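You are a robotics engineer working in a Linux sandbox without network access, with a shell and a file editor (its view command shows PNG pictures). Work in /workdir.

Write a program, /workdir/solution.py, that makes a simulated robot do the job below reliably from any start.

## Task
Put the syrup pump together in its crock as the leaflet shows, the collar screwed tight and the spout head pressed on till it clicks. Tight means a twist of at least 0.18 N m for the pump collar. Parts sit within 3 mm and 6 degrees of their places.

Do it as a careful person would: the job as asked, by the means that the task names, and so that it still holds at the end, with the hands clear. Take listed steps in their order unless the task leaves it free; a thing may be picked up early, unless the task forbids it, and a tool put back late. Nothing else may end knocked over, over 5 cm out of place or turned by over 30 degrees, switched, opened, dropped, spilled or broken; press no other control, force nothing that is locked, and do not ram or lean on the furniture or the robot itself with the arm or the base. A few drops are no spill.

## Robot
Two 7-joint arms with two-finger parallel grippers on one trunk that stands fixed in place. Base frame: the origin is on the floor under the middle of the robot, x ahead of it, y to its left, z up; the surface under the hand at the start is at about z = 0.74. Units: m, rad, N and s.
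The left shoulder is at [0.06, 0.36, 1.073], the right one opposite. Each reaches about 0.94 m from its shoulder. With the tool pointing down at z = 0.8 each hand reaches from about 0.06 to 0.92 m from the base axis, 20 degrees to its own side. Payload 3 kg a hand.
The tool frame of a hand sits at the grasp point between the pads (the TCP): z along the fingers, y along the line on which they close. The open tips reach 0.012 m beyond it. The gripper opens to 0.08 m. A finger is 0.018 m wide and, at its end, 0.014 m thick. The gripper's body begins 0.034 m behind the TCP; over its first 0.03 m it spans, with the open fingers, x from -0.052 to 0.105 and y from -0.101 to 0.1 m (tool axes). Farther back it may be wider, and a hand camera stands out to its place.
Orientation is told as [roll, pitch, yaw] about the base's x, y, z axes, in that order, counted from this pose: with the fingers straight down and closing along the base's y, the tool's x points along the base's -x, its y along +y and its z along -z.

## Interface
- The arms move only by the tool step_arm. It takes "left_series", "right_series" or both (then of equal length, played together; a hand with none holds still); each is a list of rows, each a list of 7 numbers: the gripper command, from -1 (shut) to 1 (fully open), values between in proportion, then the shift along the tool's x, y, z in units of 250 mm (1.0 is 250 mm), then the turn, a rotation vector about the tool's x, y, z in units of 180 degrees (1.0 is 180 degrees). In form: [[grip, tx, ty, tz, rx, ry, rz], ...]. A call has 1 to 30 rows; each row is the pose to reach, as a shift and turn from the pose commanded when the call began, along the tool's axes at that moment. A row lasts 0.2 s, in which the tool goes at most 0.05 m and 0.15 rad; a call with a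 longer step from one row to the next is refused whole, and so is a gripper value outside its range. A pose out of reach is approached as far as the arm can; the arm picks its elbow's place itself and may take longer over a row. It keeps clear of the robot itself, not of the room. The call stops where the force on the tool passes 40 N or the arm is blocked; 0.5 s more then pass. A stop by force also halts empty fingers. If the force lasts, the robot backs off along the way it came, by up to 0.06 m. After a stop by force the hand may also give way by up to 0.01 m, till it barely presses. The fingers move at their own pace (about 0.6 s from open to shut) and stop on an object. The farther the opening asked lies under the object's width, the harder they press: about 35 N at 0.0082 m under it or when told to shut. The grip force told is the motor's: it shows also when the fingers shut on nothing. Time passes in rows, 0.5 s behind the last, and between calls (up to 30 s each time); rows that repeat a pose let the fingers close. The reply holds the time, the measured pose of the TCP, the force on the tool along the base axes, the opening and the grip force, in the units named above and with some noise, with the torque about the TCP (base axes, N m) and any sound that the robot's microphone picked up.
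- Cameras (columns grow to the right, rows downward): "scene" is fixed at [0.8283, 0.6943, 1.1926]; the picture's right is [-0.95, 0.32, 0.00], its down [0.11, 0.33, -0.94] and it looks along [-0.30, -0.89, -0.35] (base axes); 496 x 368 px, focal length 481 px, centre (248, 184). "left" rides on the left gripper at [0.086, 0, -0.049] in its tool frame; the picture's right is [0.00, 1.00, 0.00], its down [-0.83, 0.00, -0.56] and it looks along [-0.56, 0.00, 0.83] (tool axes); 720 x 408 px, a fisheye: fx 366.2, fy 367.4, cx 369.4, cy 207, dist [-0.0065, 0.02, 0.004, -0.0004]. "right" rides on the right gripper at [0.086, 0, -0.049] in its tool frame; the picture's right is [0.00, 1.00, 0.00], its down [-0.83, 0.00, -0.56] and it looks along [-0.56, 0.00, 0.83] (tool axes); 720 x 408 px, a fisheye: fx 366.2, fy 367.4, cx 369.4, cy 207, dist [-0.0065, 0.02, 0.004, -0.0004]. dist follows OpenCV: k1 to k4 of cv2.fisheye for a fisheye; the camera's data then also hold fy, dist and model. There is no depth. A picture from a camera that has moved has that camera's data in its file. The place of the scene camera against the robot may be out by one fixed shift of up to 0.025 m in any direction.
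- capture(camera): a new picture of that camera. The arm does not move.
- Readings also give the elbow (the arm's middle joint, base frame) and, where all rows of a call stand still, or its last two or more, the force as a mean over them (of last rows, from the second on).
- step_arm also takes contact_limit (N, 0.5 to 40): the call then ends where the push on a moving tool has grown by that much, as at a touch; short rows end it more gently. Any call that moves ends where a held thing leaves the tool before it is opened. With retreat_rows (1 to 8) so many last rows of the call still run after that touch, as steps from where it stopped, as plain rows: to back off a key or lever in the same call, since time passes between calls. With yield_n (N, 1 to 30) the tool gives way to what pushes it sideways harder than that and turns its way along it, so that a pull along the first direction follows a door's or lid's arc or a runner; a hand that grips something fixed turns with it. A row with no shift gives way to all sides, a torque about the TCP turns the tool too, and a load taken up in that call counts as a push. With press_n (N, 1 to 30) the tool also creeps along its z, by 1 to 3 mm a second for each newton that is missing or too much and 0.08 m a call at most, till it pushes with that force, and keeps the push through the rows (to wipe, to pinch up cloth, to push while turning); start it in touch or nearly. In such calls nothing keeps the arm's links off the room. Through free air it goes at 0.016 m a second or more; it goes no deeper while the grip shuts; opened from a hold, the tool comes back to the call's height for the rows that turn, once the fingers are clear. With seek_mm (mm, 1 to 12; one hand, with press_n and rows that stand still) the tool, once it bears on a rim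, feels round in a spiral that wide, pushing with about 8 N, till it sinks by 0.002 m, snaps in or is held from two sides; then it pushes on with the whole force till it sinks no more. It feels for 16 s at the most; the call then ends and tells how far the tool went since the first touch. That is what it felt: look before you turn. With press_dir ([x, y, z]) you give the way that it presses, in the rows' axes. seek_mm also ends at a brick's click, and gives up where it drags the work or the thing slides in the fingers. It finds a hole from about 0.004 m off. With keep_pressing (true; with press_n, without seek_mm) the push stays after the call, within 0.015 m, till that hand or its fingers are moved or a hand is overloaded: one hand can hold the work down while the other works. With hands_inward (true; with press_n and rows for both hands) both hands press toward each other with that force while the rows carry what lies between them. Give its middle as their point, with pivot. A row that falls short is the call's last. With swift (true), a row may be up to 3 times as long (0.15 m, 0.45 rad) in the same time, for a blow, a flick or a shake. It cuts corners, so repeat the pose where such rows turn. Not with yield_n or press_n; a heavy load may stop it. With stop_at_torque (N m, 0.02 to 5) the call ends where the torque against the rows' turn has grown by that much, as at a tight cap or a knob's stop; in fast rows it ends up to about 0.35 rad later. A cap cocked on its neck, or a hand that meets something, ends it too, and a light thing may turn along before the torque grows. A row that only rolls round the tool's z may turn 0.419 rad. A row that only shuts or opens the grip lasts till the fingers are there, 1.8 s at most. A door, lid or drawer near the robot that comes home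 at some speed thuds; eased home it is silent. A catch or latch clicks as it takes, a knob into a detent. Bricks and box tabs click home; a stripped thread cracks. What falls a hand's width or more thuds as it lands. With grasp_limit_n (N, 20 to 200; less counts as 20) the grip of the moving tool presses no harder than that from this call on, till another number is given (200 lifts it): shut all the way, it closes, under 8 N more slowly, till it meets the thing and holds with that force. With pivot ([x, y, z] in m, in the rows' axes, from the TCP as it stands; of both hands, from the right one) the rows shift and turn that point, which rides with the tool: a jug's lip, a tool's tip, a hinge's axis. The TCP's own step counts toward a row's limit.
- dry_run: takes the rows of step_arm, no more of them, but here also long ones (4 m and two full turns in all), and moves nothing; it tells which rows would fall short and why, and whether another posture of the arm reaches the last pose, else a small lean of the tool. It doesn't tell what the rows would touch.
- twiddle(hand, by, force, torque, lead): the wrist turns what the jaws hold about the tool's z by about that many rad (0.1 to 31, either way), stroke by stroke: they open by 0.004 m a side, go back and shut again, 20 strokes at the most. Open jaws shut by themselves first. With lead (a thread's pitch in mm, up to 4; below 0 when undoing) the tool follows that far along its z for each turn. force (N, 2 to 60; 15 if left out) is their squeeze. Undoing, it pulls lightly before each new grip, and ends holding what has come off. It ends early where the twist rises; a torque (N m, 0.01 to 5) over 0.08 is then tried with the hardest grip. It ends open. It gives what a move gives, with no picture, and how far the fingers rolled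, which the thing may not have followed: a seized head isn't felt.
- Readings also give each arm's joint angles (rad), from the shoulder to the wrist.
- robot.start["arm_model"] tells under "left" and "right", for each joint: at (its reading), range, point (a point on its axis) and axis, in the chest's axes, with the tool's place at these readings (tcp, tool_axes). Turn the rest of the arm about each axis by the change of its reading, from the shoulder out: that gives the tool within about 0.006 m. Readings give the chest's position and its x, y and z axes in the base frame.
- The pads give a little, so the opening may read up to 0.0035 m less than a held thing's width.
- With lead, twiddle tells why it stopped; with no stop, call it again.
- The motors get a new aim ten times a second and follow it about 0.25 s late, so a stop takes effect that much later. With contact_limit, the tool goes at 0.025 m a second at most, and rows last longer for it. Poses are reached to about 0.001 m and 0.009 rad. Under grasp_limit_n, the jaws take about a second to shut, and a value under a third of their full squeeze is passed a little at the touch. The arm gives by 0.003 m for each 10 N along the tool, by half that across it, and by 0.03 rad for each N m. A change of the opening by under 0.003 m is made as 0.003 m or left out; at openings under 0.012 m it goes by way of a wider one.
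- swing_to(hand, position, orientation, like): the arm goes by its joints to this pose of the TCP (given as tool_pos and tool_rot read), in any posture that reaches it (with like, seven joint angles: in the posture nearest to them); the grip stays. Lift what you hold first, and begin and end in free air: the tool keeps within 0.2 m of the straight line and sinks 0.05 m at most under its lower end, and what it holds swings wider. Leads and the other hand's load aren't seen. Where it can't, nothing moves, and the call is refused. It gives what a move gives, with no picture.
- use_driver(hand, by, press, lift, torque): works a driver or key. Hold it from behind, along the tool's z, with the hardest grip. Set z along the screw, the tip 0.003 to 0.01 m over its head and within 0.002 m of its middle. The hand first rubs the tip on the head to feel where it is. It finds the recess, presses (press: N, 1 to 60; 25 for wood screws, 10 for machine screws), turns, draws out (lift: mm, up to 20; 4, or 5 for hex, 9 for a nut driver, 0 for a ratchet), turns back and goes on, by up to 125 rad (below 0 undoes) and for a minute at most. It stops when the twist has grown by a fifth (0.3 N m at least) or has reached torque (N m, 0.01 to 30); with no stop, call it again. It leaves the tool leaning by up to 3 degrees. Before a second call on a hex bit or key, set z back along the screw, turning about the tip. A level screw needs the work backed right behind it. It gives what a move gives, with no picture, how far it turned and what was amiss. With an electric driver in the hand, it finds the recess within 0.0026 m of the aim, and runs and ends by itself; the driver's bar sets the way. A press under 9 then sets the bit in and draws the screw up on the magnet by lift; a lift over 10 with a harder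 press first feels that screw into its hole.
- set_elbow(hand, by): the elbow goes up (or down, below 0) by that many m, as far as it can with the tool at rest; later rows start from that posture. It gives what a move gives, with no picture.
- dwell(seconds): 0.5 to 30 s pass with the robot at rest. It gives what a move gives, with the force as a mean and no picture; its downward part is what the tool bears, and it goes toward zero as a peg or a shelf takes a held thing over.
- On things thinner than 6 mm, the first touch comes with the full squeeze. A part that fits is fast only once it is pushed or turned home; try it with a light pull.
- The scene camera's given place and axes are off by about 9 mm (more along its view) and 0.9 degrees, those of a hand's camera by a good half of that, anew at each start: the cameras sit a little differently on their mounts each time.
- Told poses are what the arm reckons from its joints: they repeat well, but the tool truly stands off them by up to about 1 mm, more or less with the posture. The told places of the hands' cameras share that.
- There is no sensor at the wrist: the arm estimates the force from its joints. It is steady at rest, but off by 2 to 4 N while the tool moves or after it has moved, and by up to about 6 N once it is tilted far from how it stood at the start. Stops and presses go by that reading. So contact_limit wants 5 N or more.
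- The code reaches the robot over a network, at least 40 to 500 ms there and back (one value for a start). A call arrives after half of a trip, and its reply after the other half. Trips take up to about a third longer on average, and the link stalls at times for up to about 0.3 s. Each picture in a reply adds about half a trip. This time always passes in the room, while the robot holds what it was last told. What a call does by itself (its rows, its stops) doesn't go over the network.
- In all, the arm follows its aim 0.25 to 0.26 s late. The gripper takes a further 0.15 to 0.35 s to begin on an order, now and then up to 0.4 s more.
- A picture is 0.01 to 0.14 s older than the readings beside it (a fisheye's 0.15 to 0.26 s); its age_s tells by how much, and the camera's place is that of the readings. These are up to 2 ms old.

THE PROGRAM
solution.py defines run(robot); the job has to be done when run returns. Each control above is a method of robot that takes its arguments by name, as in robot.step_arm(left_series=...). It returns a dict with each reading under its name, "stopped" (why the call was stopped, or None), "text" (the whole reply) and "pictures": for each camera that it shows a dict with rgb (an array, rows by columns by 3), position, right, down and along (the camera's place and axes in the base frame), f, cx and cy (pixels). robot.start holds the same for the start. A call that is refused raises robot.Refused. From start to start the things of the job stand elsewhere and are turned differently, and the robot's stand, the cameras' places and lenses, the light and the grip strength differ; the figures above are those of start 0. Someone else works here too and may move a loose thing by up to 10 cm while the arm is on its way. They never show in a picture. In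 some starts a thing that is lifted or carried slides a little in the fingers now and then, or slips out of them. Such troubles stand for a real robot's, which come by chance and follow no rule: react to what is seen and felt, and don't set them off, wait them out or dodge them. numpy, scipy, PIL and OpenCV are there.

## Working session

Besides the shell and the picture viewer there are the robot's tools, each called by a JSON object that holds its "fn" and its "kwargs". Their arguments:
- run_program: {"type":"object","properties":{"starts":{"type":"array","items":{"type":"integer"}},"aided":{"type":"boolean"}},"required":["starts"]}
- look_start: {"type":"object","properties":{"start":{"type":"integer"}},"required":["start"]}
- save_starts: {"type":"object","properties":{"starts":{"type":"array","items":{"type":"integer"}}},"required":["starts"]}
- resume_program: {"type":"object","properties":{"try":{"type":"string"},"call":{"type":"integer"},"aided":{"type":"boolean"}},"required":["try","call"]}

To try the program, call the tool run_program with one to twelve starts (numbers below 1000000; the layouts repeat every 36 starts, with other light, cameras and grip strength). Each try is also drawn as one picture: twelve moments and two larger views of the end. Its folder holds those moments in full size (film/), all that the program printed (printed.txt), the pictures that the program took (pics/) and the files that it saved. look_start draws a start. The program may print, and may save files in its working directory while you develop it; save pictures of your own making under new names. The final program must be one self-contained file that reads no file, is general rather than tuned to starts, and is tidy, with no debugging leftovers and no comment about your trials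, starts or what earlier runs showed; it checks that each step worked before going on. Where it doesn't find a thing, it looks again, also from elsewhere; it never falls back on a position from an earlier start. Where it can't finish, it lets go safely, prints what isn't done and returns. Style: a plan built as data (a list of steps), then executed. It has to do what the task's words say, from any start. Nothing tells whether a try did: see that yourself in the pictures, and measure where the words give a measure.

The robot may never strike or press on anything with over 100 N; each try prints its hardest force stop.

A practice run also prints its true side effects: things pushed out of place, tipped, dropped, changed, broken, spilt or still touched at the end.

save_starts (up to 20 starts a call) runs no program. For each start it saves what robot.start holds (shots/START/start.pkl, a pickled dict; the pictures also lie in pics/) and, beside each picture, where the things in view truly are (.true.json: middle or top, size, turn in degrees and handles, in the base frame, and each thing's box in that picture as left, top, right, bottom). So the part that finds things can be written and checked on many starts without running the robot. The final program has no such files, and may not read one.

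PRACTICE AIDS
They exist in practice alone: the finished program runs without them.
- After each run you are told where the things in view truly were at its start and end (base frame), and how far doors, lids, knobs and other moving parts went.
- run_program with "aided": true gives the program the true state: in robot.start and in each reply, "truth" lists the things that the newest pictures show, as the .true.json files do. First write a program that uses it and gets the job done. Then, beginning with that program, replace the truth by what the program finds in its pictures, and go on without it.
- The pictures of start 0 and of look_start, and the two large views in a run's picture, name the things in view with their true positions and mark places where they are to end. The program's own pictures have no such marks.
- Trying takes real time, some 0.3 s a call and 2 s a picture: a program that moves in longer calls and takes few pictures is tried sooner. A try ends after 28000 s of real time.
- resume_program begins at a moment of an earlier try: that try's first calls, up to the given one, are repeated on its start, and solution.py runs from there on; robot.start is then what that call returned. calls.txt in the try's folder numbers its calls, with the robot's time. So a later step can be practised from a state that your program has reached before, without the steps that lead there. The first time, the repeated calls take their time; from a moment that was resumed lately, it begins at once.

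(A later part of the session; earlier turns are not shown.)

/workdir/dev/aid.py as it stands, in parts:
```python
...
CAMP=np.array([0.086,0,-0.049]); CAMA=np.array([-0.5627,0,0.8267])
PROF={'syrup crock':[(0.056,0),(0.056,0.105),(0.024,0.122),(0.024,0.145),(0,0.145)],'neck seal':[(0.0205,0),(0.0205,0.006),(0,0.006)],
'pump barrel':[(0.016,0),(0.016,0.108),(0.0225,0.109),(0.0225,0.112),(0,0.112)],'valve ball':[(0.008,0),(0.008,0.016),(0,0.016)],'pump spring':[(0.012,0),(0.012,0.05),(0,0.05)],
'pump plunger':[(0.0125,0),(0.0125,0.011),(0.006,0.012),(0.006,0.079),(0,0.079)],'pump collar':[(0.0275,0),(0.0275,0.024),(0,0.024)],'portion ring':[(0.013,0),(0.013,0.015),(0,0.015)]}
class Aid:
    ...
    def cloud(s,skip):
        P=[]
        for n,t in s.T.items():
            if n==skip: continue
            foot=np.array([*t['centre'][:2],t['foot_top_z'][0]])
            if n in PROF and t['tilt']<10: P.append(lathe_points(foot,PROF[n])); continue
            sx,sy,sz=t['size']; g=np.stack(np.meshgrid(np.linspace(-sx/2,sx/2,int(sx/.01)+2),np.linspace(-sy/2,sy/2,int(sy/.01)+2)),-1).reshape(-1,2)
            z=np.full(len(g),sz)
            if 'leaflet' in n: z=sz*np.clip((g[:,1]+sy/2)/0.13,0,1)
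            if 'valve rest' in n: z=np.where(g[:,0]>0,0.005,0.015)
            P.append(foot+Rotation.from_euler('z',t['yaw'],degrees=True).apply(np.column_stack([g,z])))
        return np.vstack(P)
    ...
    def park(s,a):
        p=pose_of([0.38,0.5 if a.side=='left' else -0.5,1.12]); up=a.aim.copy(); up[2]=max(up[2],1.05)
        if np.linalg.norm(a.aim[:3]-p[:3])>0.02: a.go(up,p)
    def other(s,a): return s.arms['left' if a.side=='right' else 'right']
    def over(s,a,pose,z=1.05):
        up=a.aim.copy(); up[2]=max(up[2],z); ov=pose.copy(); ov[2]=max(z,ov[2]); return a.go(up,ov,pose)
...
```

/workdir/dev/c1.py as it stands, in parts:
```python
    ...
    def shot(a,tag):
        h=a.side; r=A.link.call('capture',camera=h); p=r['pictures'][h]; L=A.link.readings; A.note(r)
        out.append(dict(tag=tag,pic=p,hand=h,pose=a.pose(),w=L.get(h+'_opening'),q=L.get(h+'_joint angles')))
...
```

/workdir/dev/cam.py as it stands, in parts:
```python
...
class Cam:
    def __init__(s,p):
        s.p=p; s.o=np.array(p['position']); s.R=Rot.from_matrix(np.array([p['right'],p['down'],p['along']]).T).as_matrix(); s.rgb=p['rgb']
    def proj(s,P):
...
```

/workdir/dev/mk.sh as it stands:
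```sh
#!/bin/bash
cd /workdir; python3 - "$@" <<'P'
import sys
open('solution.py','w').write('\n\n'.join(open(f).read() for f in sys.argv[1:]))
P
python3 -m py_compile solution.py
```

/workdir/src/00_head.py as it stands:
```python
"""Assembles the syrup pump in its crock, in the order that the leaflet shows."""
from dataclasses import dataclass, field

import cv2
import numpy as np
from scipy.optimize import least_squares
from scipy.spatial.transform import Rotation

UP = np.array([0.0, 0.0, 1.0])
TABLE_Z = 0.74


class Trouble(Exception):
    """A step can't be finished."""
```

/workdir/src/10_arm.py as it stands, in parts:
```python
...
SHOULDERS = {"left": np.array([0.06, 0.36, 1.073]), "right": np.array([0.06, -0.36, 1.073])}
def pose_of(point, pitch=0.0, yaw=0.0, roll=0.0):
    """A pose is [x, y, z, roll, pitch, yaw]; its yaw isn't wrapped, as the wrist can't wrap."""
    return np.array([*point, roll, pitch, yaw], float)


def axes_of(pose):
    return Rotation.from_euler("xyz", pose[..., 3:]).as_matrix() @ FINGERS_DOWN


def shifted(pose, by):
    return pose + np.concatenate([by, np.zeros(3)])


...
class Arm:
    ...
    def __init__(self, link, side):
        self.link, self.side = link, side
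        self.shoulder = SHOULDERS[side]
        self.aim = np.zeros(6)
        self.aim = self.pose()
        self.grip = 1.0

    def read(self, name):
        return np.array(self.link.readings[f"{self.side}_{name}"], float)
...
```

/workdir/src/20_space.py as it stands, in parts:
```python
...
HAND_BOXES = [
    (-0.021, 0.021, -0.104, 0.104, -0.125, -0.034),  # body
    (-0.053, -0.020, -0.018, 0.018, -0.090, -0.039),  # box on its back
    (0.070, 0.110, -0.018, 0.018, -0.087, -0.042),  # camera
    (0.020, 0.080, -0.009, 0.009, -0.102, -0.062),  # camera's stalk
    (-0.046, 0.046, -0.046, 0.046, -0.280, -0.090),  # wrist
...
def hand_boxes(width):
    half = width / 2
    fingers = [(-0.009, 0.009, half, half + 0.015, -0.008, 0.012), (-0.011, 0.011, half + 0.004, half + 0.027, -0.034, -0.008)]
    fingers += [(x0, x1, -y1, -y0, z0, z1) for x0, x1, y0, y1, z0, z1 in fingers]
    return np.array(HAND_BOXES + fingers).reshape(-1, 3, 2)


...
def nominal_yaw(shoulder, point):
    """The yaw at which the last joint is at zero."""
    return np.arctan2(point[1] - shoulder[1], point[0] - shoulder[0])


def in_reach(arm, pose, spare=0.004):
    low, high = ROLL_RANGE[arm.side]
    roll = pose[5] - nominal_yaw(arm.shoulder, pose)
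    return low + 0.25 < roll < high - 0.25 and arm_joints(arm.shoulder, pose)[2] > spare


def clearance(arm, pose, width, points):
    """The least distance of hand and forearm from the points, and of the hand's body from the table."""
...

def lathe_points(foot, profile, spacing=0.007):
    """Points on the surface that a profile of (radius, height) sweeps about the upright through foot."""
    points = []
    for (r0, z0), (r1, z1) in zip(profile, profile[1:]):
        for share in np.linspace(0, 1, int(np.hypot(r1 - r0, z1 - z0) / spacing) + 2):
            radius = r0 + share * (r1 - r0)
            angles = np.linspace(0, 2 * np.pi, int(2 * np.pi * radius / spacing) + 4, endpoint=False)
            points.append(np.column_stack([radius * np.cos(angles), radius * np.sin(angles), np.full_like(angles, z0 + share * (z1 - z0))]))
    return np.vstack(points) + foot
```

View /workdir/pics/a.png

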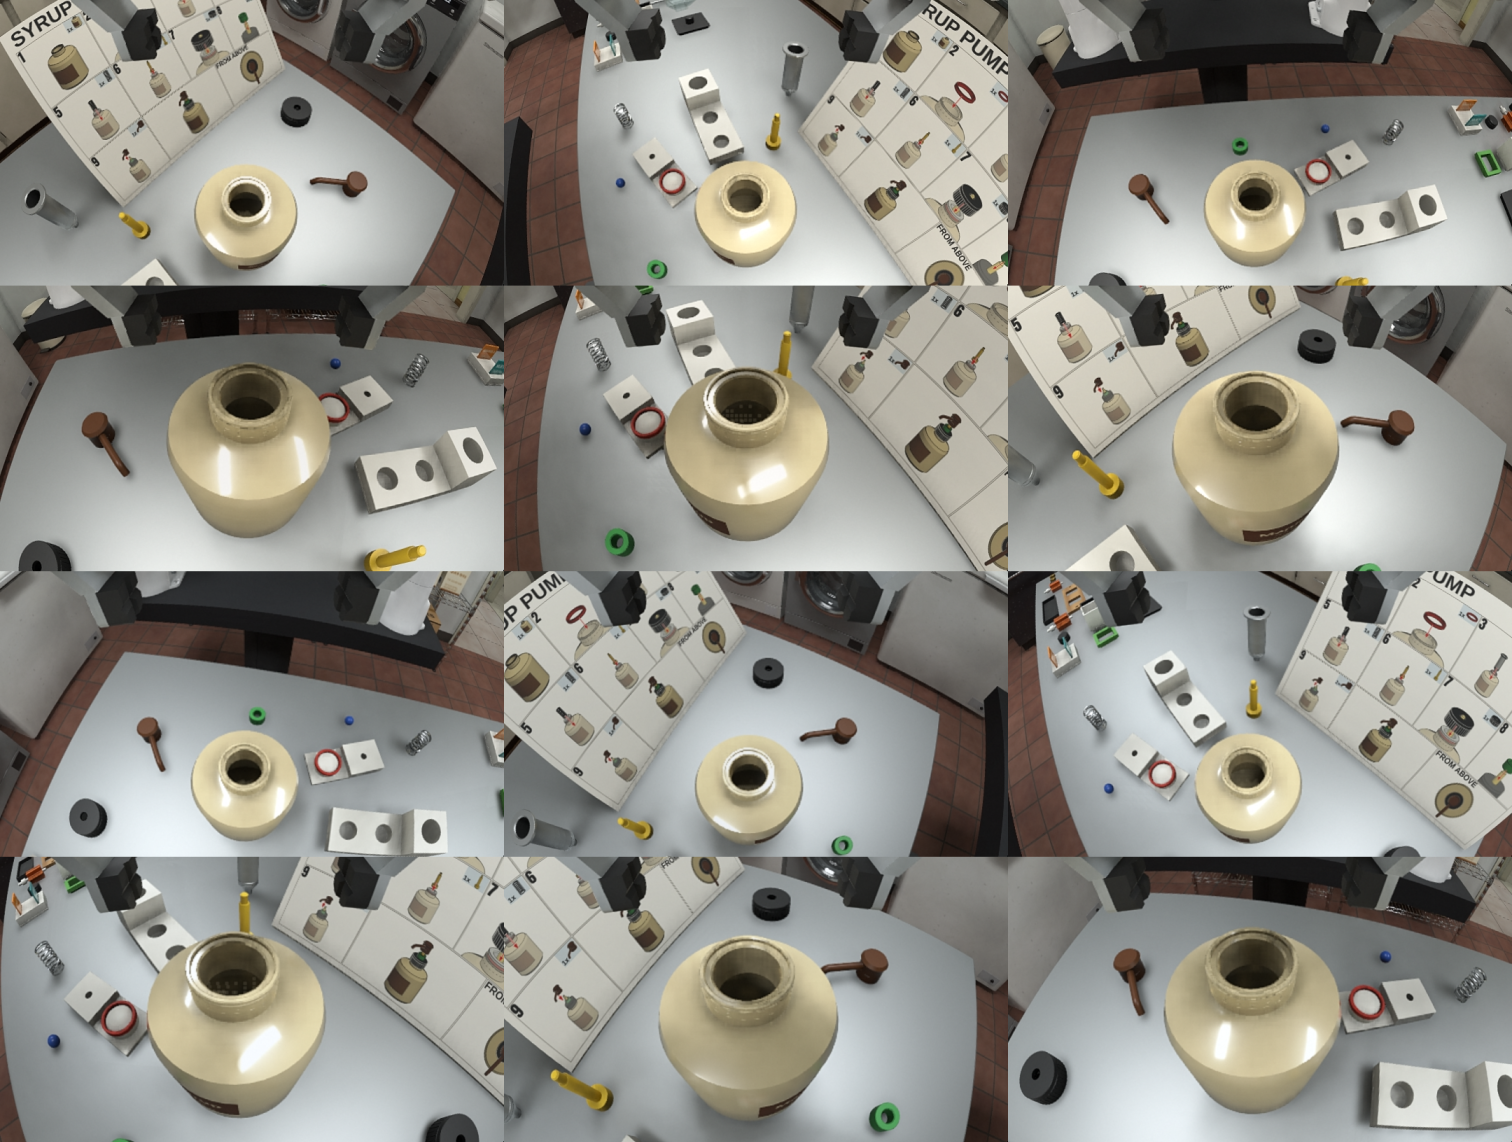

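```bash
cd /workdir && cat > src/30_view.py <<'E'
# ---------------------------------------------------------------- pictures


def frame_of(shift=(0, 0, 0), turn=(0, 0, 0)):
    """A frame is a 4 x 4 matrix; turn is a rotation vector."""
    frame = np.eye(4)
    frame[:3, :3] = cv2.Rodrigues(np.array(turn, float))[0]
    frame[:3, 3] = shift
    return frame


def hand_frame(pose):
    frame = frame_of(pose[:3])
    frame[:3, :3] = axes_of(pose)
    return frame


def carry(frame, points):
    return points @ frame[:3, :3].T + frame[:3, 3]


def unit(vectors):
    return vectors / (np.linalg.norm(vectors, axis=-1, keepdims=True) + 1e-12)


def sample(image, pixels):
    """The image's values at pixels of any array shape; zero outside it."""
    flat = pixels.reshape(-1, 2).astype(np.float32)
    padded = np.pad(flat, ((0, -len(flat) % 256 or 256), (0, 0))).reshape(-1, 256, 2)
    values = cv2.remap(image, padded, None, cv2.INTER_LINEAR)
    return values.reshape(-1, *image.shape[2:])[:len(flat)].reshape(pixels.shape[:-1] + image.shape[2:])


class View:
    """A picture of a hand's fisheye camera."""

    def __init__(self, picture, arm):
        self.arm = arm
        self.hand = hand_frame(arm.pose())
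        self.told = frame_of(picture["position"])
        self.told[:3, :3] = Rotation.from_matrix(np.array([picture[k] for k in ("right", "down", "along")]).T).as_matrix()
        self.focal = np.array([picture["f"], picture["fy"]])
        self.middle = np.array([picture["cx"], picture["cy"]])
        self.bend = [*picture["dist"][::-1], 1.0]
        self.rgb = picture["rgb"]
        self.open = np.zeros(self.rgb.shape[:2], np.uint8)
        self.open[4:-4, 4:-4] = 1
        for box in hand_boxes(float(arm.read("opening")))[len(HAND_BOXES):]:
            corners = np.stack(np.meshgrid(*[np.linspace(low - 0.001, high + 0.001, 3) for low, high in box]), -1)
            self.cover(carry(self.hand, corners.reshape(-1, 3)))

    @property
    def frame(self):
        return self.told @ self.arm.mount

    def lens(self, points):
        """Pixels of points given in the camera's frame."""
        across = np.hypot(points[..., 0], points[..., 1]) + 1e-12
        angle = np.arctan2(across, points[..., 2])
        return points[..., :2] * (angle * np.polyval(self.bend, angle ** 2) / across)[..., None] * self.focal + self.middle

    def project(self, points):
        return self.lens(carry(np.linalg.inv(self.frame), points))

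    def cover(self, points):
        """Marks the hull of these points as hidden."""
        cv2.fillConvexPoly(self.open, cv2.convexHull(self.project(points).round().astype(np.int32)), 0)

    def shows(self, pixels):
        return sample(self.open, pixels) > 0

    @cached_property
    def smooth(self):
        return cv2.GaussianBlur(self.rgb.astype(np.float32), (0, 0), 0.7)

    @cached_property
    def grain(self):
        """The colour gradient, per pixel, that noise alone makes."""
        return float(np.percentile(np.linalg.norm(np.gradient(self.smooth, axis=1), axis=2), 50)) + 0.3

    @cached_property
    def edges(self):
        """At each pixel the edge's strength (0 to 1) times the cosine and sine of twice its normal's angle."""
        along_x, along_y = (cv2.Sobel(self.smooth, cv2.CV_32F, k, 1 - k, scale=1 / 8) for k in (1, 0))
        xx, yy, xy = (along_x ** 2).sum(2), (along_y ** 2).sum(2), (along_x * along_y).sum(2)
        return np.dstack([xx - yy, 2 * xy]) * (self.open / (xx + yy + (4 * self.grain) ** 2))[..., None]
E
cat > src/40_shape.py <<'E'
# ---------------------------------------------------------------- shapes and their outlines


class Lathe:
    """A round solid. Its profile lists (radius, height) in mm, from the bottom up the outside and down the inside."""

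    def __init__(self, *profile, faint=(), seat=None):
        self.profile = np.array(profile, float) / 1000
        self.rims = np.array([corner for k, corner in enumerate(self.profile) if corner[0] > 0 and k not in faint]).reshape(-1, 2)
        self.seat = np.eye(4) if seat is None else seat

    def hides(self, points, eye):
        """Whether the solid lies between the points and the eye, all in its own frame."""
        rays = unit(eye - points)
        slope = np.where(np.abs(rays[:, 2:]) < 1e-4, 1e-4, rays[:, 2:])
        (radius, height), (widen, rise) = self.profile[:-1].T, np.diff(self.profile, axis=0).T
        start, pace = (height - points[:, 2:]) / slope, rise / slope
        first = points[:, None, :2] + start[..., None] * rays[:, None, :2]
        drift = pace[..., None] * rays[:, None, :2]
        a = (drift ** 2).sum(2) - widen ** 2 + 1e-15
        b = (first * drift).sum(2) - radius * widen
        c = (first ** 2).sum(2) - radius ** 2
        root = np.sqrt(np.maximum(b * b - a * c, 0))
        shares = np.stack([-b - root, -b + root]) / a
        return ((root > 0) & (shares >= 0) & (shares <= 1) & (start + shares * pace > 0.0007)).any((0, 2))

    def outline(self, eye, spacing):
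        """Points and tangents of the rims, and of the lines where the sides turn away from the eye."""
        points, tangents = [], []
        for radius, height in self.rims:
            angles = np.linspace(0, 2 * np.pi, int(np.clip(2 * np.pi * radius / spacing, 12, 90)), endpoint=False)
            points.append(np.column_stack([radius * np.cos(angles), radius * np.sin(angles), np.full_like(angles, height)]))
            tangents.append(np.column_stack([-np.sin(angles), np.cos(angles), 0 * angles]))
        for (r0, z0), (r1, z1) in zip(self.profile, self.profile[1:]):
            cosine = (r0 + (r1 - r0) * (eye[2] - z0) / (z1 - z0)) / (np.hypot(*eye[:2]) + 1e-9) if z1 > z0 else 2
            if abs(cosine) < 1:
                count = int(np.clip(round(np.hypot(r1 - r0, z1 - z0) / spacing), 1, 30))
                shares = (np.arange(count)[:, None] + 0.5) / count
                for angle in np.arctan2(eye[1], eye[0]) + np.array([-1, 1]) * np.arccos(cosine):
                    low, high = (np.array([r * np.cos(angle), r * np.sin(angle), z]) for r, z in ((r0, z0), (r1, z1)))
                    points.append(low + shares * (high - low))
                    tangents.append(np.tile(unit(high - low), (count, 1)))
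        return np.vstack(points or [np.zeros((0, 3))]), np.vstack(tangents or [np.zeros((0, 3))])


@dataclass
class Body:
    """A thing made of lathes, and its frame, whose origin is the middle of its foot."""
    lathes: tuple
    frame: np.ndarray

    @property
    def foot(self):
        return self.frame[:3, 3]

    def at(self, frame):
        return Body(self.lathes, frame)

    def surface(self):
        return np.vstack([carry(self.frame @ lathe.seat, lathe_points(lathe.profile)) for lathe in self.lathes])

    def hides(self, points, eye):
        hidden = np.zeros(len(points), bool)
        for lathe in self.lathes:
            inward = np.linalg.inv(self.frame @ lathe.seat)
            hidden |= lathe.hides(carry(inward, points), carry(inward, eye))
        return hidden

    def outline(self, view, others=()):
        """The visible outline: points in the body's frame, their pixels, and the normals there in the picture."""
        eye = view.frame[:3, 3]
        spacing = 3 * np.linalg.norm(eye - self.foot) / view.focal[0]
        points, tangents = [], []
        for lathe in self.lathes:
            own = lathe.outline(carry(np.linalg.inv(self.frame @ lathe.seat), eye), spacing)
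            points.append(carry(lathe.seat, own[0]))
            tangents.append(own[1] @ lathe.seat[:3, :3].T)
        points, tangents = np.vstack(points), np.vstack(tangents)
        placed = carry(self.frame, points)
        pixels = view.project(placed)
        along = unit(view.project(carry(self.frame, points + 1e-4 * tangents)) - pixels)
        seen = view.shows(pixels)
        for body in (self, *others):
            seen[seen] = ~body.hides(placed[seen], eye)
        return points[seen], pixels[seen], along[seen, ::-1] * [1, -1]


def edge_match(view, pixels, normals, blur=0.0):
    """How well the picture has edges (0 to 1) at these pixels across these normals."""
    edges = cv2.GaussianBlur(view.edges, (0, 0), blur) if blur else view.edges
    doubled = np.stack([normals[..., 0] ** 2 - normals[..., 1] ** 2, 2 * normals[..., 0] * normals[..., 1]], -1)
    return (sample(edges, pixels) * doubled).sum(-1)


def nearest_edges(view, pixels, normals, reach):
    """How far along each normal the best edge within reach lies, in pixels, and how clear it is (0 to 1)."""
    steps = np.arange(-reach - 1, reach + 1.1, 0.5)
    sideways = normals[:, None, None, ::-1] * [-1, 1] * np.array([-1, 0, 1])[:, None]
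    colours = sample(view.smooth, pixels[:, None, None] + steps[:, None, None] * normals[:, None, None] + sideways).mean(2)
    slope = np.linalg.norm(colours[:, 2:] - colours[:, :-2], axis=2)
    before, here, after = slope[:, :-2], slope[:, 1:-1], slope[:, 2:]
    clear = here ** 2 / (here ** 2 + (4 * view.grain) ** 2) * ((here >= before) & (here > after))
    best = (clear * np.sqrt(here) / (1 + 2 * (steps[2:-2] / reach) ** 2)).argmax(1)
    pick = np.arange(len(pixels)), best
    bend = np.minimum(before[pick] - 2 * here[pick] + after[pick], -1e-6)
    return steps[2:-2][best] + np.clip(0.25 * (before[pick] - after[pick]) / bend, -0.5, 0.5), clear[pick]


def fit_edges(views, arrange, spread, reaches, others=()):
    """Finds the numbers for which the outline lies on the pictures' edges.

    arrange(numbers) returns the body and may also set a camera's mount; spread tells how far from zero each number
    is likely to be. Returns the body and the share of its outline that has an edge.
    """
    numbers, share = np.zeros(len(spread)), 0.0
    for reach in reaches:
        body = arrange(numbers * spread)
        marks, weights = [], []
        for view in views:
            points, pixels, normals = body.outline(view, others)
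            offsets, clear = nearest_edges(view, pixels, normals, reach)
            marks.append((view, points, pixels + offsets[:, None] * normals, normals))
            weights.append(clear)
        weights = np.concatenate(weights)
        if len(weights) < 8:
            return body, 0.0

        def misses(trial):
            frame = arrange(trial * spread).frame
            return np.concatenate([((view.project(carry(frame, points)) - found) * normals).sum(1) for view, points, found, normals in marks])

        miss = misses(numbers)
        slopes = np.column_stack([(misses(numbers + 1e-3 * one) - miss) * 1e3 for one in np.eye(len(spread))])
        change = np.zeros(len(spread))
        for scale in np.geomspace(reach, max(reach / 5, 0.4), 6):
            trust = weights / (1 + ((miss + slopes @ change) / scale) ** 2) ** 2
            change = -np.linalg.solve(slopes.T * trust @ slopes + np.eye(len(spread)), slopes.T * trust @ miss + numbers)
        numbers = numbers + change
        share = float(np.mean(weights * (np.abs(miss + slopes @ change) < 1.0)))
    return arrange(numbers * spread), share


def slide_to_edges(views, body, ways, within, others=()):
    """Tries shifts of the body along two ways, up to within m, and returns it at the one that suits the edges best."""
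    pixel = min(np.linalg.norm(view.frame[:3, 3] - body.foot) / view.focal[0] for view in views)
    step = max(pixel, within / 16)
    steps = np.arange(-within, within + step / 2, step)
    shifts = np.stack(np.meshgrid(steps, steps), -1).reshape(-1, 2)
    total = np.zeros(len(shifts))
    for view in views:
        points, pixels, normals = body.outline(view, others)
        placed = carry(body.frame, points)
        moves = np.stack([(view.project(placed + 1e-3 * way) - pixels) * 1e3 for way in ways])
        total += edge_match(view, pixels + np.tensordot(shifts, moves, 1), normals, 0.5 * step / pixel).sum(1)
    return body.at(frame_of(shifts[total.argmax()] @ ways) @ body.frame)
E
sed -i 's/^from dataclasses import dataclass, field/from dataclasses import dataclass, field\nfrom functools import cached_property/' src/00_head.py
python - <<'E'
import re
s=open('src/20_space.py').read()
s=s.replace('def lathe_points(foot, profile, spacing=0.007):','def lathe_points(profile, spacing=0.007):').replace('sweeps about the upright through foot.','sweeps about the z axis.').replace('return np.vstack(points) + foot','return np.vstack(points)')
open('src/20_space.py','w').write(s)
s=open('src/10_arm.py').read()
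s=s.replace("        self.grip = 1.0\n","        self.grip = 1.0\n        self.mount = np.eye(4)\n")
open('src/10_arm.py','w').write(s)
s=open('dev/aid.py').read()
s=s.replace('lathe_points(foot,PROF[n])','lathe_points(PROF[n])+foot')
open('dev/aid.py','w').write(s)
E
cat > dev/off.py <<'E'
"""offline harness: execs the src modules, loads saved views"""
import glob,pickle,sys,time
for f in sorted(glob.glob('/workdir/src/[0-6]*.py')): exec(compile(open(f).read(),f,'exec'))
np.set_printoptions(precision=4,suppress=True,linewidth=200)
cv2.setNumThreads(1)
class FakeArm:
    def __init__(s,side): s.side=side; s.mount=np.eye(4); s.shoulder=SHOULDERS[side]
    def pose(s): return s.p
    def read(s,n): return s.w
def mkview(d,arms):
    a=arms[d['hand']]; a.p=d['pose'] if 'pose' in d else np.array([*d['pos'],*d['rot']]); a.w=d['w']; v=View(d['pic'],a); v.tag=d.get('tag'); v.p=a.p; v.w=a.w; return v
def load(s):
    D=pickle.load(open(sorted(glob.glob(f'/workdir/runs/*_start{s}/data.pkl'))[-1],'rb')); arms={h:FakeArm(h) for h in('left','right')}
    return [mkview(d,arms) for d in D['views']],arms,D['T']
STARTS=[2,5,6,7,8,12,13,18,22,24,32,34]
def overlay(view,bodies,size=300,zoom=None,others=()):
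    P=np.vstack([b.outline(view,[o for o in (*bodies,*others) if o is not b])[1] for b in bodies])
    if not len(P): return np.zeros((size,size,3),'u1')
    c=(P.min(0)+P.max(0))/2; z=zoom or size/(np.ptp(P,axis=0).max()+16)
    M=np.array([[-z,0,size/2+z*c[0]],[0,-z,size/2+z*c[1]]])
    im=cv2.warpAffine(view.rgb,M,(size,size),flags=cv2.INTER_CUBIC)
    for p in P@M[:,:2].T+M[:,2]: cv2.circle(im,(int(p[0]*16),int(p[1]*16)),14,(255,0,255),-1,cv2.LINE_AA,4)
    return im
def show(ims,n=4,name='a'):
    ims=list(ims); ims+= [np.zeros_like(ims[0])]*(-len(ims)%n)
    cv2.imwrite(f'/workdir/pics/{name}.png',np.vstack([np.hstack(ims[i:i+n]) for i in range(0,len(ims),n)])[...,::-1])
E
cat > dev/t1.py <<'E'
exec(open('/workdir/dev/off.py').read())
CROCK=(Lathe((0,0),(55,0),(56,4),(56,105),(22.5,122),(22.5,138),(21,138),(21,135.5),(16.8,135.5),(16.8,110),(0,110),faint=(1,9)),)
ims=[]
for s in (7,22):
    V,arms,T=load(s); C=np.array([*T['syrup crock']['centre'][:2],0.74])
    for h,a in arms.items():
        vs=[v for v in V if v.arm is a and v.tag=='calib']; b0=Body(CROCK,frame_of(C))
        def arrange(n):
            a.mount=frame_of(n[2:5],n[5:]); return b0.at(frame_of([n[0],n[1],0])@b0.frame)
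        t=time.time(); b,sh=fit_edges(vs,arrange,np.array([.01,.01]+[.004]*3+[.008]*3),(20,14,8,4,2,2))
        print(s,h,(b.foot-C)*1000,sh,a.mount[:3,3]*1000,np.degrees(Rotation.from_matrix(a.mount[:3,:3]).as_rotvec()),time.time()-t,vs[0].grain)
        if h=='left': ims+=[overlay(vs[k],[b],500) for k in(1,3,4)]
show(ims,3)
E
python dev/t1.py
```

```text
7 left [-0.5432 -0.679   0.    ] 0.4992309510707855 [-1.6312 -2.5998  1.5275] [-0.4129 -0.0726  0.0124] 0.21007180213928223 1.0243170738220215
7 right [-0.2774 -0.5345  0.    ] 0.5459173917770386 [ 1.8351 -1.601  -7.0973] [-0.1084 -0.2472 -0.1878] 0.19092369079589844 1.1777143955230713
22 left [-0.8609 -0.0824  0.    ] 0.40269723534584045 [ -3.6674  -0.9965 -13.3586] [-1.2231 -0.4398 -0.2122] 0.17908644676208496 1.2477903246879578
22 right [-0.3788  0.0324  0.    ] 0.3498314917087555 [ -2.5696  -1.7765 -11.8144] [-1.6206 -0.1347 -0.0138] 0.1807539463043213 1.091569709777832
```

View /workdir/pics/a.png

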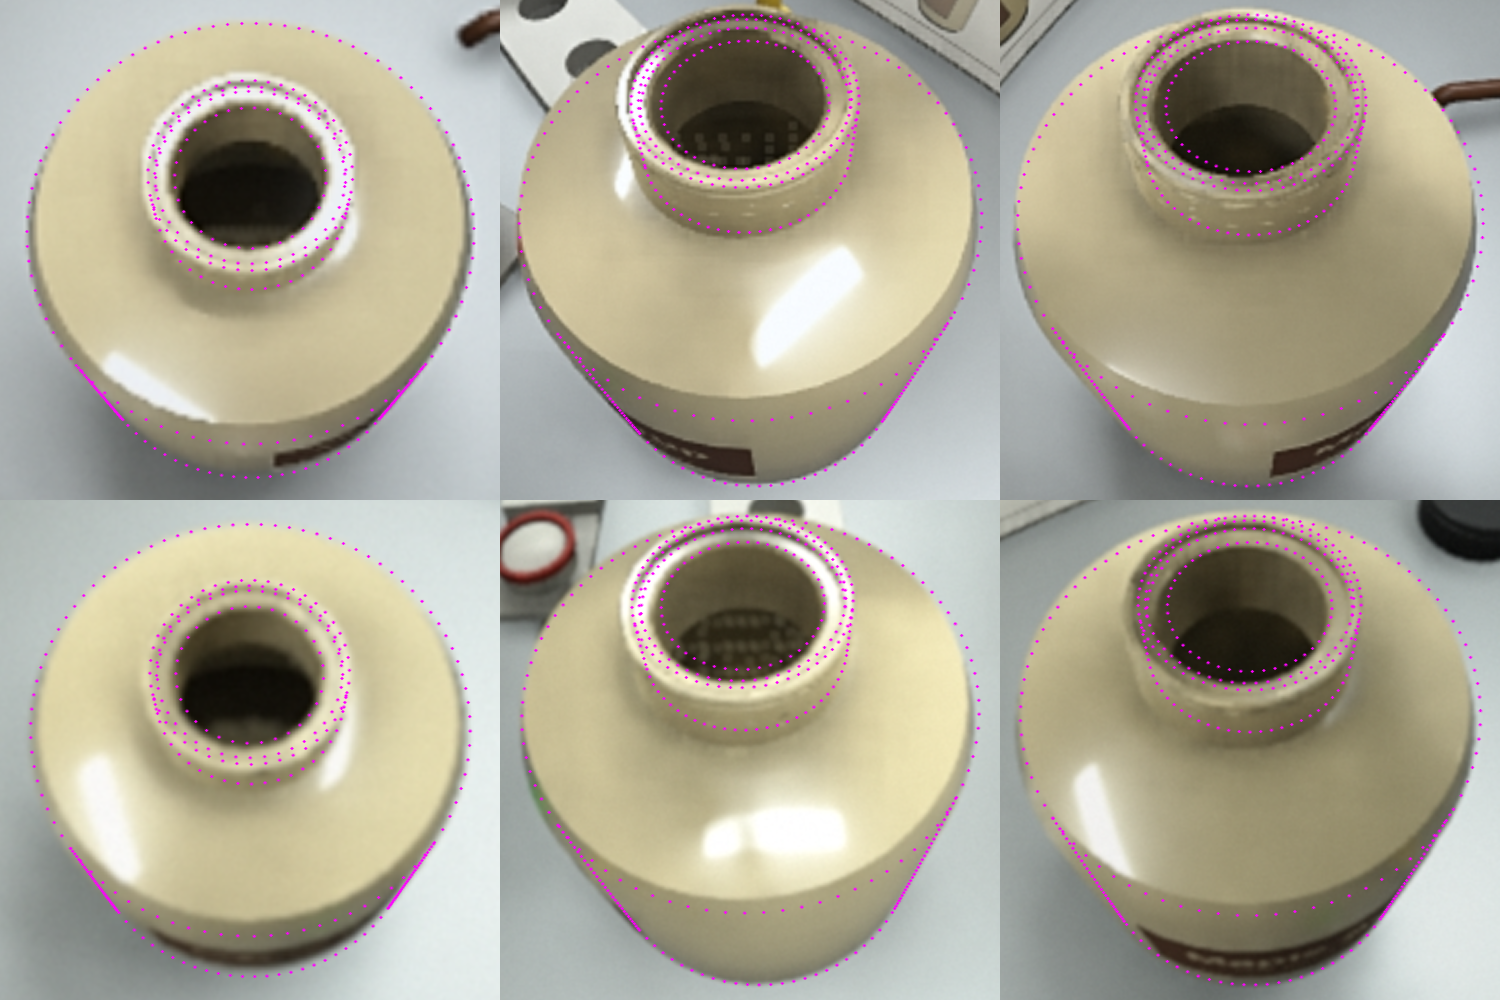

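```bash
cd /workdir && cat > dev/sift.py <<'E'
exec(open('/workdir/dev/off.py').read())
import os
def camrays(v,uv,df=0,dc=(0,0)):
    q=(uv-v.middle-dc)/(v.focal*(1+df)); d=np.linalg.norm(q,axis=1)+1e-12; t=d.copy()
    for _ in range(8): t=d/np.polyval(v.bend,t*t)
    return np.column_stack([q*(np.sin(t)/d)[:,None],np.cos(t)])
def bundle(V,arms,lens=False):
    sift=cv2.SIFT_create(contrastThreshold=0.02,enable_precise_upscale=True); F=[]
    for v in V:
        k,d=sift.detectAndCompute(cv2.cvtColor(v.rgb,cv2.COLOR_RGB2GRAY),cv2.erode(v.open,np.ones((15,15)))); uv=np.array([p.pt for p in k]); sz=np.array([p.size for p in k]); m=sz<7
        F.append((uv[m],np.sqrt(d[m]/d[m].sum(1,keepdims=True))))
    M=[]
    for i in range(len(V)):
        for j in range(i):
            S=F[i][1]@F[j][1].T; o=np.argsort(-S,1)[:,:2]; s=np.take_along_axis(S,o,1); g=np.sqrt(np.maximum(2-2*s[:,0],0))<0.72*np.sqrt(2-2*s[:,1])
            if g.sum()>3: M.append((i,j,F[i][0][g],F[j][0][o[g,0]]))
    def res(x,ret=False):
        for k,h in enumerate(('left','right')): arms[h].mount=frame_of(x[6*k:6*k+3]*.003,x[6*k+3:6*k+6]*.006)
        fr=[frame_of(x[18+3*i:21+3*i]*0.0004)@v.frame for i,v in enumerate(V)]; out=[]; ok=[]
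        L={h:((x[12+3*k]*.005,x[13+3*k:15+3*k]*2) if lens else (0,(0,0))) for k,h in enumerate(('left','right'))}
        for i,j,a,b in M:
            ra=camrays(V[i],a,*L[V[i].arm.side])@fr[i][:3,:3].T; rb=camrays(V[j],b,*L[V[j].arm.side])@fr[j][:3,:3].T; t=fr[j][:3,3]-fr[i][:3,3]
            n=unit(np.cross(t,ra+rb)); out.append(((ra-rb)*n).sum(1)*366/1.41)
        return np.concatenate(out)
    x=np.zeros(18+3*len(V))
    for sc in (6,3,1.5,0.8,0.5,0.4):
        r=res(x); J=np.column_stack([(res(x+1e-3*e)-r)*1e3 for e in np.eye(len(x))]); dx=np.zeros(len(x))
        for _ in range(4):
            w=1/(1+((r+J@dx)/sc)**2)**2/0.4**2; H=J.T*w@J+np.eye(len(x)); dx=-np.linalg.solve(H,J.T*w@r+x)
        x+=dx
    r=res(x); sd=np.sqrt(np.diag(np.linalg.inv(H)))
    print(len(r),'med',np.median(np.abs(r)).round(2),'mm',(x[[0,1,2,6,7,8]]*3).round(1),'deg',np.degrees(x[[3,4,5,9,10,11]]*.006).round(2),'sd',(sd[:3]*3).round(2),'view',(x[18:].std()*.4).round(2),*(('lens',(x[12:18]*[.5,2,2,.5,2,2]).round(2)) if lens else ()))
    return x
if __name__=='__main__':
    out={}
    for s in STARTS:
        V,arms,T=load(s); print(s,end=' '); x=bundle(V,arms,lens=len(sys.argv)>1); out[s]=({h:a.mount for h,a in arms.items()},x[18:].reshape(-1,3)*.0004)
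    if len(sys.argv)==1: pickle.dump(out,open('/workdir/dev/mounts.pkl','wb'))
E
(python dev/sift.py > /tmp/a.txt & python dev/sift.py 1 > /tmp/b.txt; wait); cat /tmp/a.txt; cut -d' ' -f1-4 /tmp/b.txt | paste - <(grep -o 'lens.*' /tmp/b.txt)
```

```text
2 10751 med 0.49 mm [-3.6  0.7 -4.1 -6.   0.8  5.2] deg [-0.22  0.08 -0.15 -0.46  0.16  0.36] sd [0.16 0.3  0.44] view 0.45
5 12324 med 0.61 mm [ 2.3  0.   2.5 -6.4  5.1 -2.8] deg [ 0.42  0.18  0.41 -0.    0.39  0.71] sd [0.16 0.29 0.44] view 0.59
6 10909 med 0.54 mm [ 1.7 -2.6 -6.5 -3.5  2.1 -2.7] deg [-0.72 -0.4   0.1   0.09 -0.34 -0.42] sd [0.17 0.3  0.44] view 0.48
7 10116 med 1.13 mm [-3.7 -1.   6.2  2.2 -1.1 -6.8] deg [ 0.28  0.29  0.1  -0.01 -0.24 -0.3 ] sd [0.16 0.3  0.45] view 0.44
8 14882 med 0.48 mm [ 2.4  4.8  5.3 -1.1  4.6 -3.7] deg [ 0.18  0.35 -0.23  0.16  0.15  0.02] sd [0.15 0.28 0.43] view 0.6
12 15963 med 0.45 mm [ 3.6 -1.4 -1.1  2.  -1.4 -1.4] deg [ 0.17  0.12 -0.01  0.7   0.21  0.14] sd [0.15 0.28 0.43] view 0.71
13 12957 med 0.48 mm [ -3.6   0.4 -10.3   0.1   3.    2.8] deg [ 0.37 -0.72  0.02 -0.25 -0.44  0.1 ] sd [0.15 0.29 0.43] view 0.71
18 11842 med 0.64 mm [ 0.5  2.9  2.9  2.1  3.9 -1.1] deg [-0.69 -0.24 -0.03 -0.4  -0.2  -0.24] sd [0.17 0.29 0.44] view 0.78
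22 11881 med 0.38 mm [-4.4  2.8 -7.  -3.6  4.3 -1.9] deg [ 0.04 -0.24 -0.2   0.16  0.24 -0.69] sd [0.16 0.28 0.43] view 0.42
24 10957 med 0.54 mm [-0.3  5.6  5.6  3.5  1.4 -8.6] deg [ 0.26  0.14  0.79 -0.14 -0.23  0.36] sd [0.15 0.3  0.44] view 0.3
32 12575 med 0.53 mm [ 2.8  4.2  2.4 -0.9 -2.7  1.5] deg [ 0.06 -0.24  0.3  -0.13  0.15  0.2 ] sd [0.15 0.28 0.44] view 0.56
34 13141 med 0.48 mm [ 4.6  2.6 -5.4 -0.3 -0.4 -2.6] deg [ 0.13  0.11 -0.61  0.35  0.26  0.02] sd [0.15 0.28 0.42] view 0.52
2 10751 med 0.48	lens [ 0.32 -1.43 -0.91  0.5   0.55 -0.72]
5 12324 med 0.6	lens [ 0.36 -1.03  0.98  0.49 -0.04 -0.26]
6 10909 med 0.52	lens [-0.08 -0.33 -0.62  0.16 -0.88 -0.95]
7 10116 med 1.14	lens [ 0.17 -0.01 -0.01  0.07  0.73 -0.22]
8 14882 med 0.47	lens [-0.16  0.12 -0.55  0.02 -0.18 -0.38]
12 15963 med 0.44	lens [ 0.01 -1.37  1.27  0.08 -0.51  0.31]
13 12957 med 0.48	lens [ 0.15 -0.27 -0.06  0.19 -0.88  0.22]
18 11842 med 0.63	lens [ 0.27  0.33 -2.02  0.24  2.33 -0.62]
22 11881 med 0.37	lens [ 0.02 -0.48  1.48  0.15 -0.13  0.4 ]
24 10957 med 0.53	lens [-0.17 -0.48 -0.01  0.02  0.59 -1.09]
32 12575 med 0.53	lens [ 0.16  0.6  -0.13  0.08 -1.32 -0.35]
34 13141 med 0.48	lens [-0.09 -1.18  0.55  0.03  0.14 -0.16]
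```

```bash
cd /workdir && cat >> dev/off.py <<'E'
def loadc(s):
    V,arms,T=load(s); M=pickle.load(open('/workdir/dev/mounts.pkl','rb'))[s]
    for h in arms: arms[h].mount=M[0][h]
    return V,arms,T
def tomo(items,rr,zr,res=0.25,nang=72):
    r=np.arange(rr[0],rr[1],res)/1e3; z=np.arange(zr[1],zr[0],-res)/1e3; acc=np.zeros((len(z),len(r))); cnt=acc+1e-3
    an=np.linspace(0,2*np.pi,nang,endpoint=False); U=np.stack([np.cos(an),np.sin(an),0*an],-1); Tn=np.stack([-np.sin(an),np.cos(an),0*an],-1)
    for v,fr in items:
        P=carry(fr,r[None,:,None,None]*U+z[:,None,None,None]*UP); p=v.project(P); t=unit(v.project(P[::4,::4]+1e-4*Tn@fr[:3,:3].T)-p[::4,::4]); t=np.repeat(np.repeat(t,4,0),4,1)[:len(z),:len(r)]
        n=t[...,::-1]*[1,-1]; g=[np.linalg.norm(sample(v.smooth,p+(k+.5)*n)-sample(v.smooth,p+(k-.5)*n),axis=-1) for k in(-1.5,0,1.5)]
        e=(g[1]-0.5*(g[0]+g[2]))/(np.maximum(np.maximum(g[0],g[2]),g[1])+4*v.grain); ok=v.shows(p); acc+=(e*ok).sum(-1); cnt+=ok.sum(-1)
    return acc/cnt,r*1e3,z*1e3
def tomo_img(a,r,z,zoom=2,peaks=True):
    from scipy.ndimage import maximum_filter
    im=cv2.applyColorMap(np.clip(a/a.max()*255,0,255).astype('u1'),cv2.COLORMAP_INFERNO)[...,::-1]; im=np.ascontiguousarray(cv2.resize(im,None,fx=zoom,fy=zoom))
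    pk=np.argwhere((a==maximum_filter(a,7))&(a>0.25*a.max())); pk=sorted(pk,key=lambda p:-a[p[0],p[1]])[:10]
    print([(float(round(r[j],2)),float(round(z[i],2)),float(round(a[i,j],2))) for i,j in pk])
    for i,j in pk: cv2.putText(im,f'{r[j]:.1f},{z[i]:.1f}',(int(j*zoom)+4,int(i*zoom)),0,0.38,(0,255,255))
    return im
E
cat > dev/t2.py <<'E'
exec(open('/workdir/dev/off.py').read())
CROCK=(Lathe((0,0),(56,4),(56,105),(0,105)),)
items=[]
for s in (2,6,8,22,24,34):
    V,arms,T=loadc(s); C=np.array([*T['syrup crock']['centre'][:2],0.74])
    for h,a in arms.items():
        vs=[v for v in V if v.arm is a and v.tag=='calib']; b0=Body(CROCK,frame_of(C))
        b,sh=fit_edges(vs,lambda n:b0.at(frame_of([n[0],n[1],0])@b0.frame),np.array([.01,.01]),(8,6,6)); print((b.foot-C)*1e3,end='')
        items+=[(v,b.frame) for v in (vs[1],vs[3],vs[5])]
a=tomo_img(*tomo(items,(10,62),(95,145),nang=36),zoom=4); b=tomo_img(*tomo(items,(45,62),(-10,40),nang=36),zoom=4)
show([np.hstack([a,b])],1)
E
time python dev/t2.py
```

```text
[-0.4637 -0.1426  0.    ][-0.0105 -0.2813  0.    ][ 0.7172 -0.4241  0.    ][ 0.2086 -0.3575  0.    ][ 0.4067 -0.9563  0.    ][ 0.3882 -1.0014  0.    ][-0.6494  0.0281  0.    ][-0.5591  0.6445  0.    ][0.3166 0.4798 0.    ][0.4011 1.0681 0.    ][ 0.4299 -0.6263  0.    ][ 0.2548 -0.2618  0.    ][(17.0, 133.75, 0.22), (52.0, 109.25, 0.21), (22.5, 134.75, 0.1), (17.25, 112.0, 0.1), (21.25, 137.0, 0.09), (22.75, 132.75, 0.08), (55.75, 101.5, 0.08), (23.5, 137.0, 0.07), (56.25, 98.5, 0.07), (23.25, 119.0, 0.06)]
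[(55.75, 5.5, 0.09), (56.25, 12.75, 0.09), (56.0, 10.75, 0.09), (56.0, 8.75, 0.08), (55.0, -4.0, 0.07), (56.75, 38.25, 0.04), (56.5, 35.0, 0.04), (56.5, 32.75, 0.04), (56.25, 30.25, 0.03)]
real	0m18.639s
user	0m17.536s
sys	0m1.196s
```

View /workdir/pics/a.png

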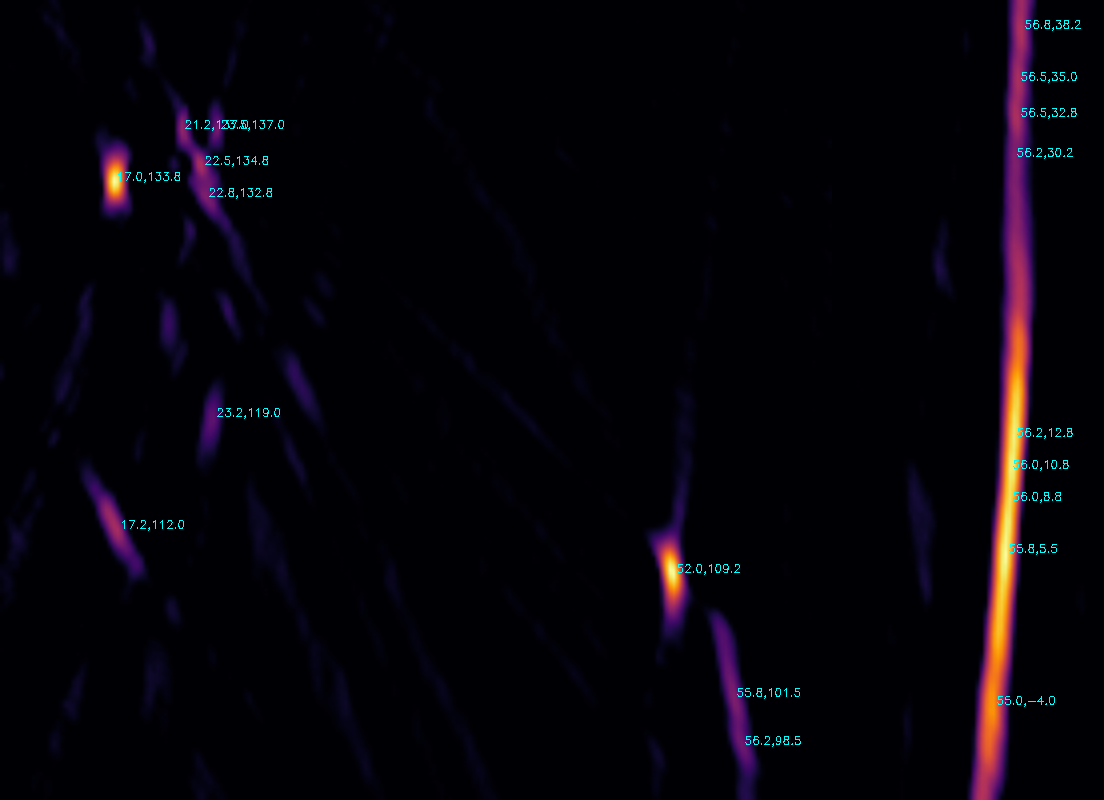

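```bash
cd /workdir && python - <<'E'
s=open('dev/c1.py').read()
s=s.replace("    pickle.dump(","""    for n in ('neck seal','pump barrel','valve ball','pump spring','pump plunger','portion ring','pump collar','spout head'):
        t=A.T[n]; P=np.array(t['centre']); pts=A.cloud(None)
        if n=='spout head': d=np.radians(t['yaw']-90); P=P-0.028*np.array([np.cos(d),np.sin(d),0])
        a=l if P[1]>-0.02 else r; A.park(A.other(a)); y0=nominal_yaw(a.shoulder,P)+(-0.5 if a.side=='left' else 0.5); cnt=0
        for el,dist in((0.85,0.16),(1.3,0.16),(0.45,0.2)):
            for d in (-2.1,-0.7,0.7,2.1)[::1 if el!=1.3 else -1]:
                g=pose_of([0,0,0],el-0.973,y0+d); R=axes_of(g); g[:3]=P+[0,0,t['size'][2]*0.3]-dist*(R@CAMA)-R@CAMP
                if not in_reach(a,g,0.02) or min(clearance(a,shifted(g,[0,0,h]),0.08,pts) for h in(0,0.04,0.08,0.12))<0.02: continue
                A.over(a,g,1.05); shot(a,n); cnt+=1
        print(n,cnt,end='; ')
    pickle.dump(""")
open('dev/c2.py','w').write(s)
E
dev/mk.sh src/00_head.py src/10_arm.py src/20_space.py dev/aid.py dev/c2.py
```

```text
(no output)
```

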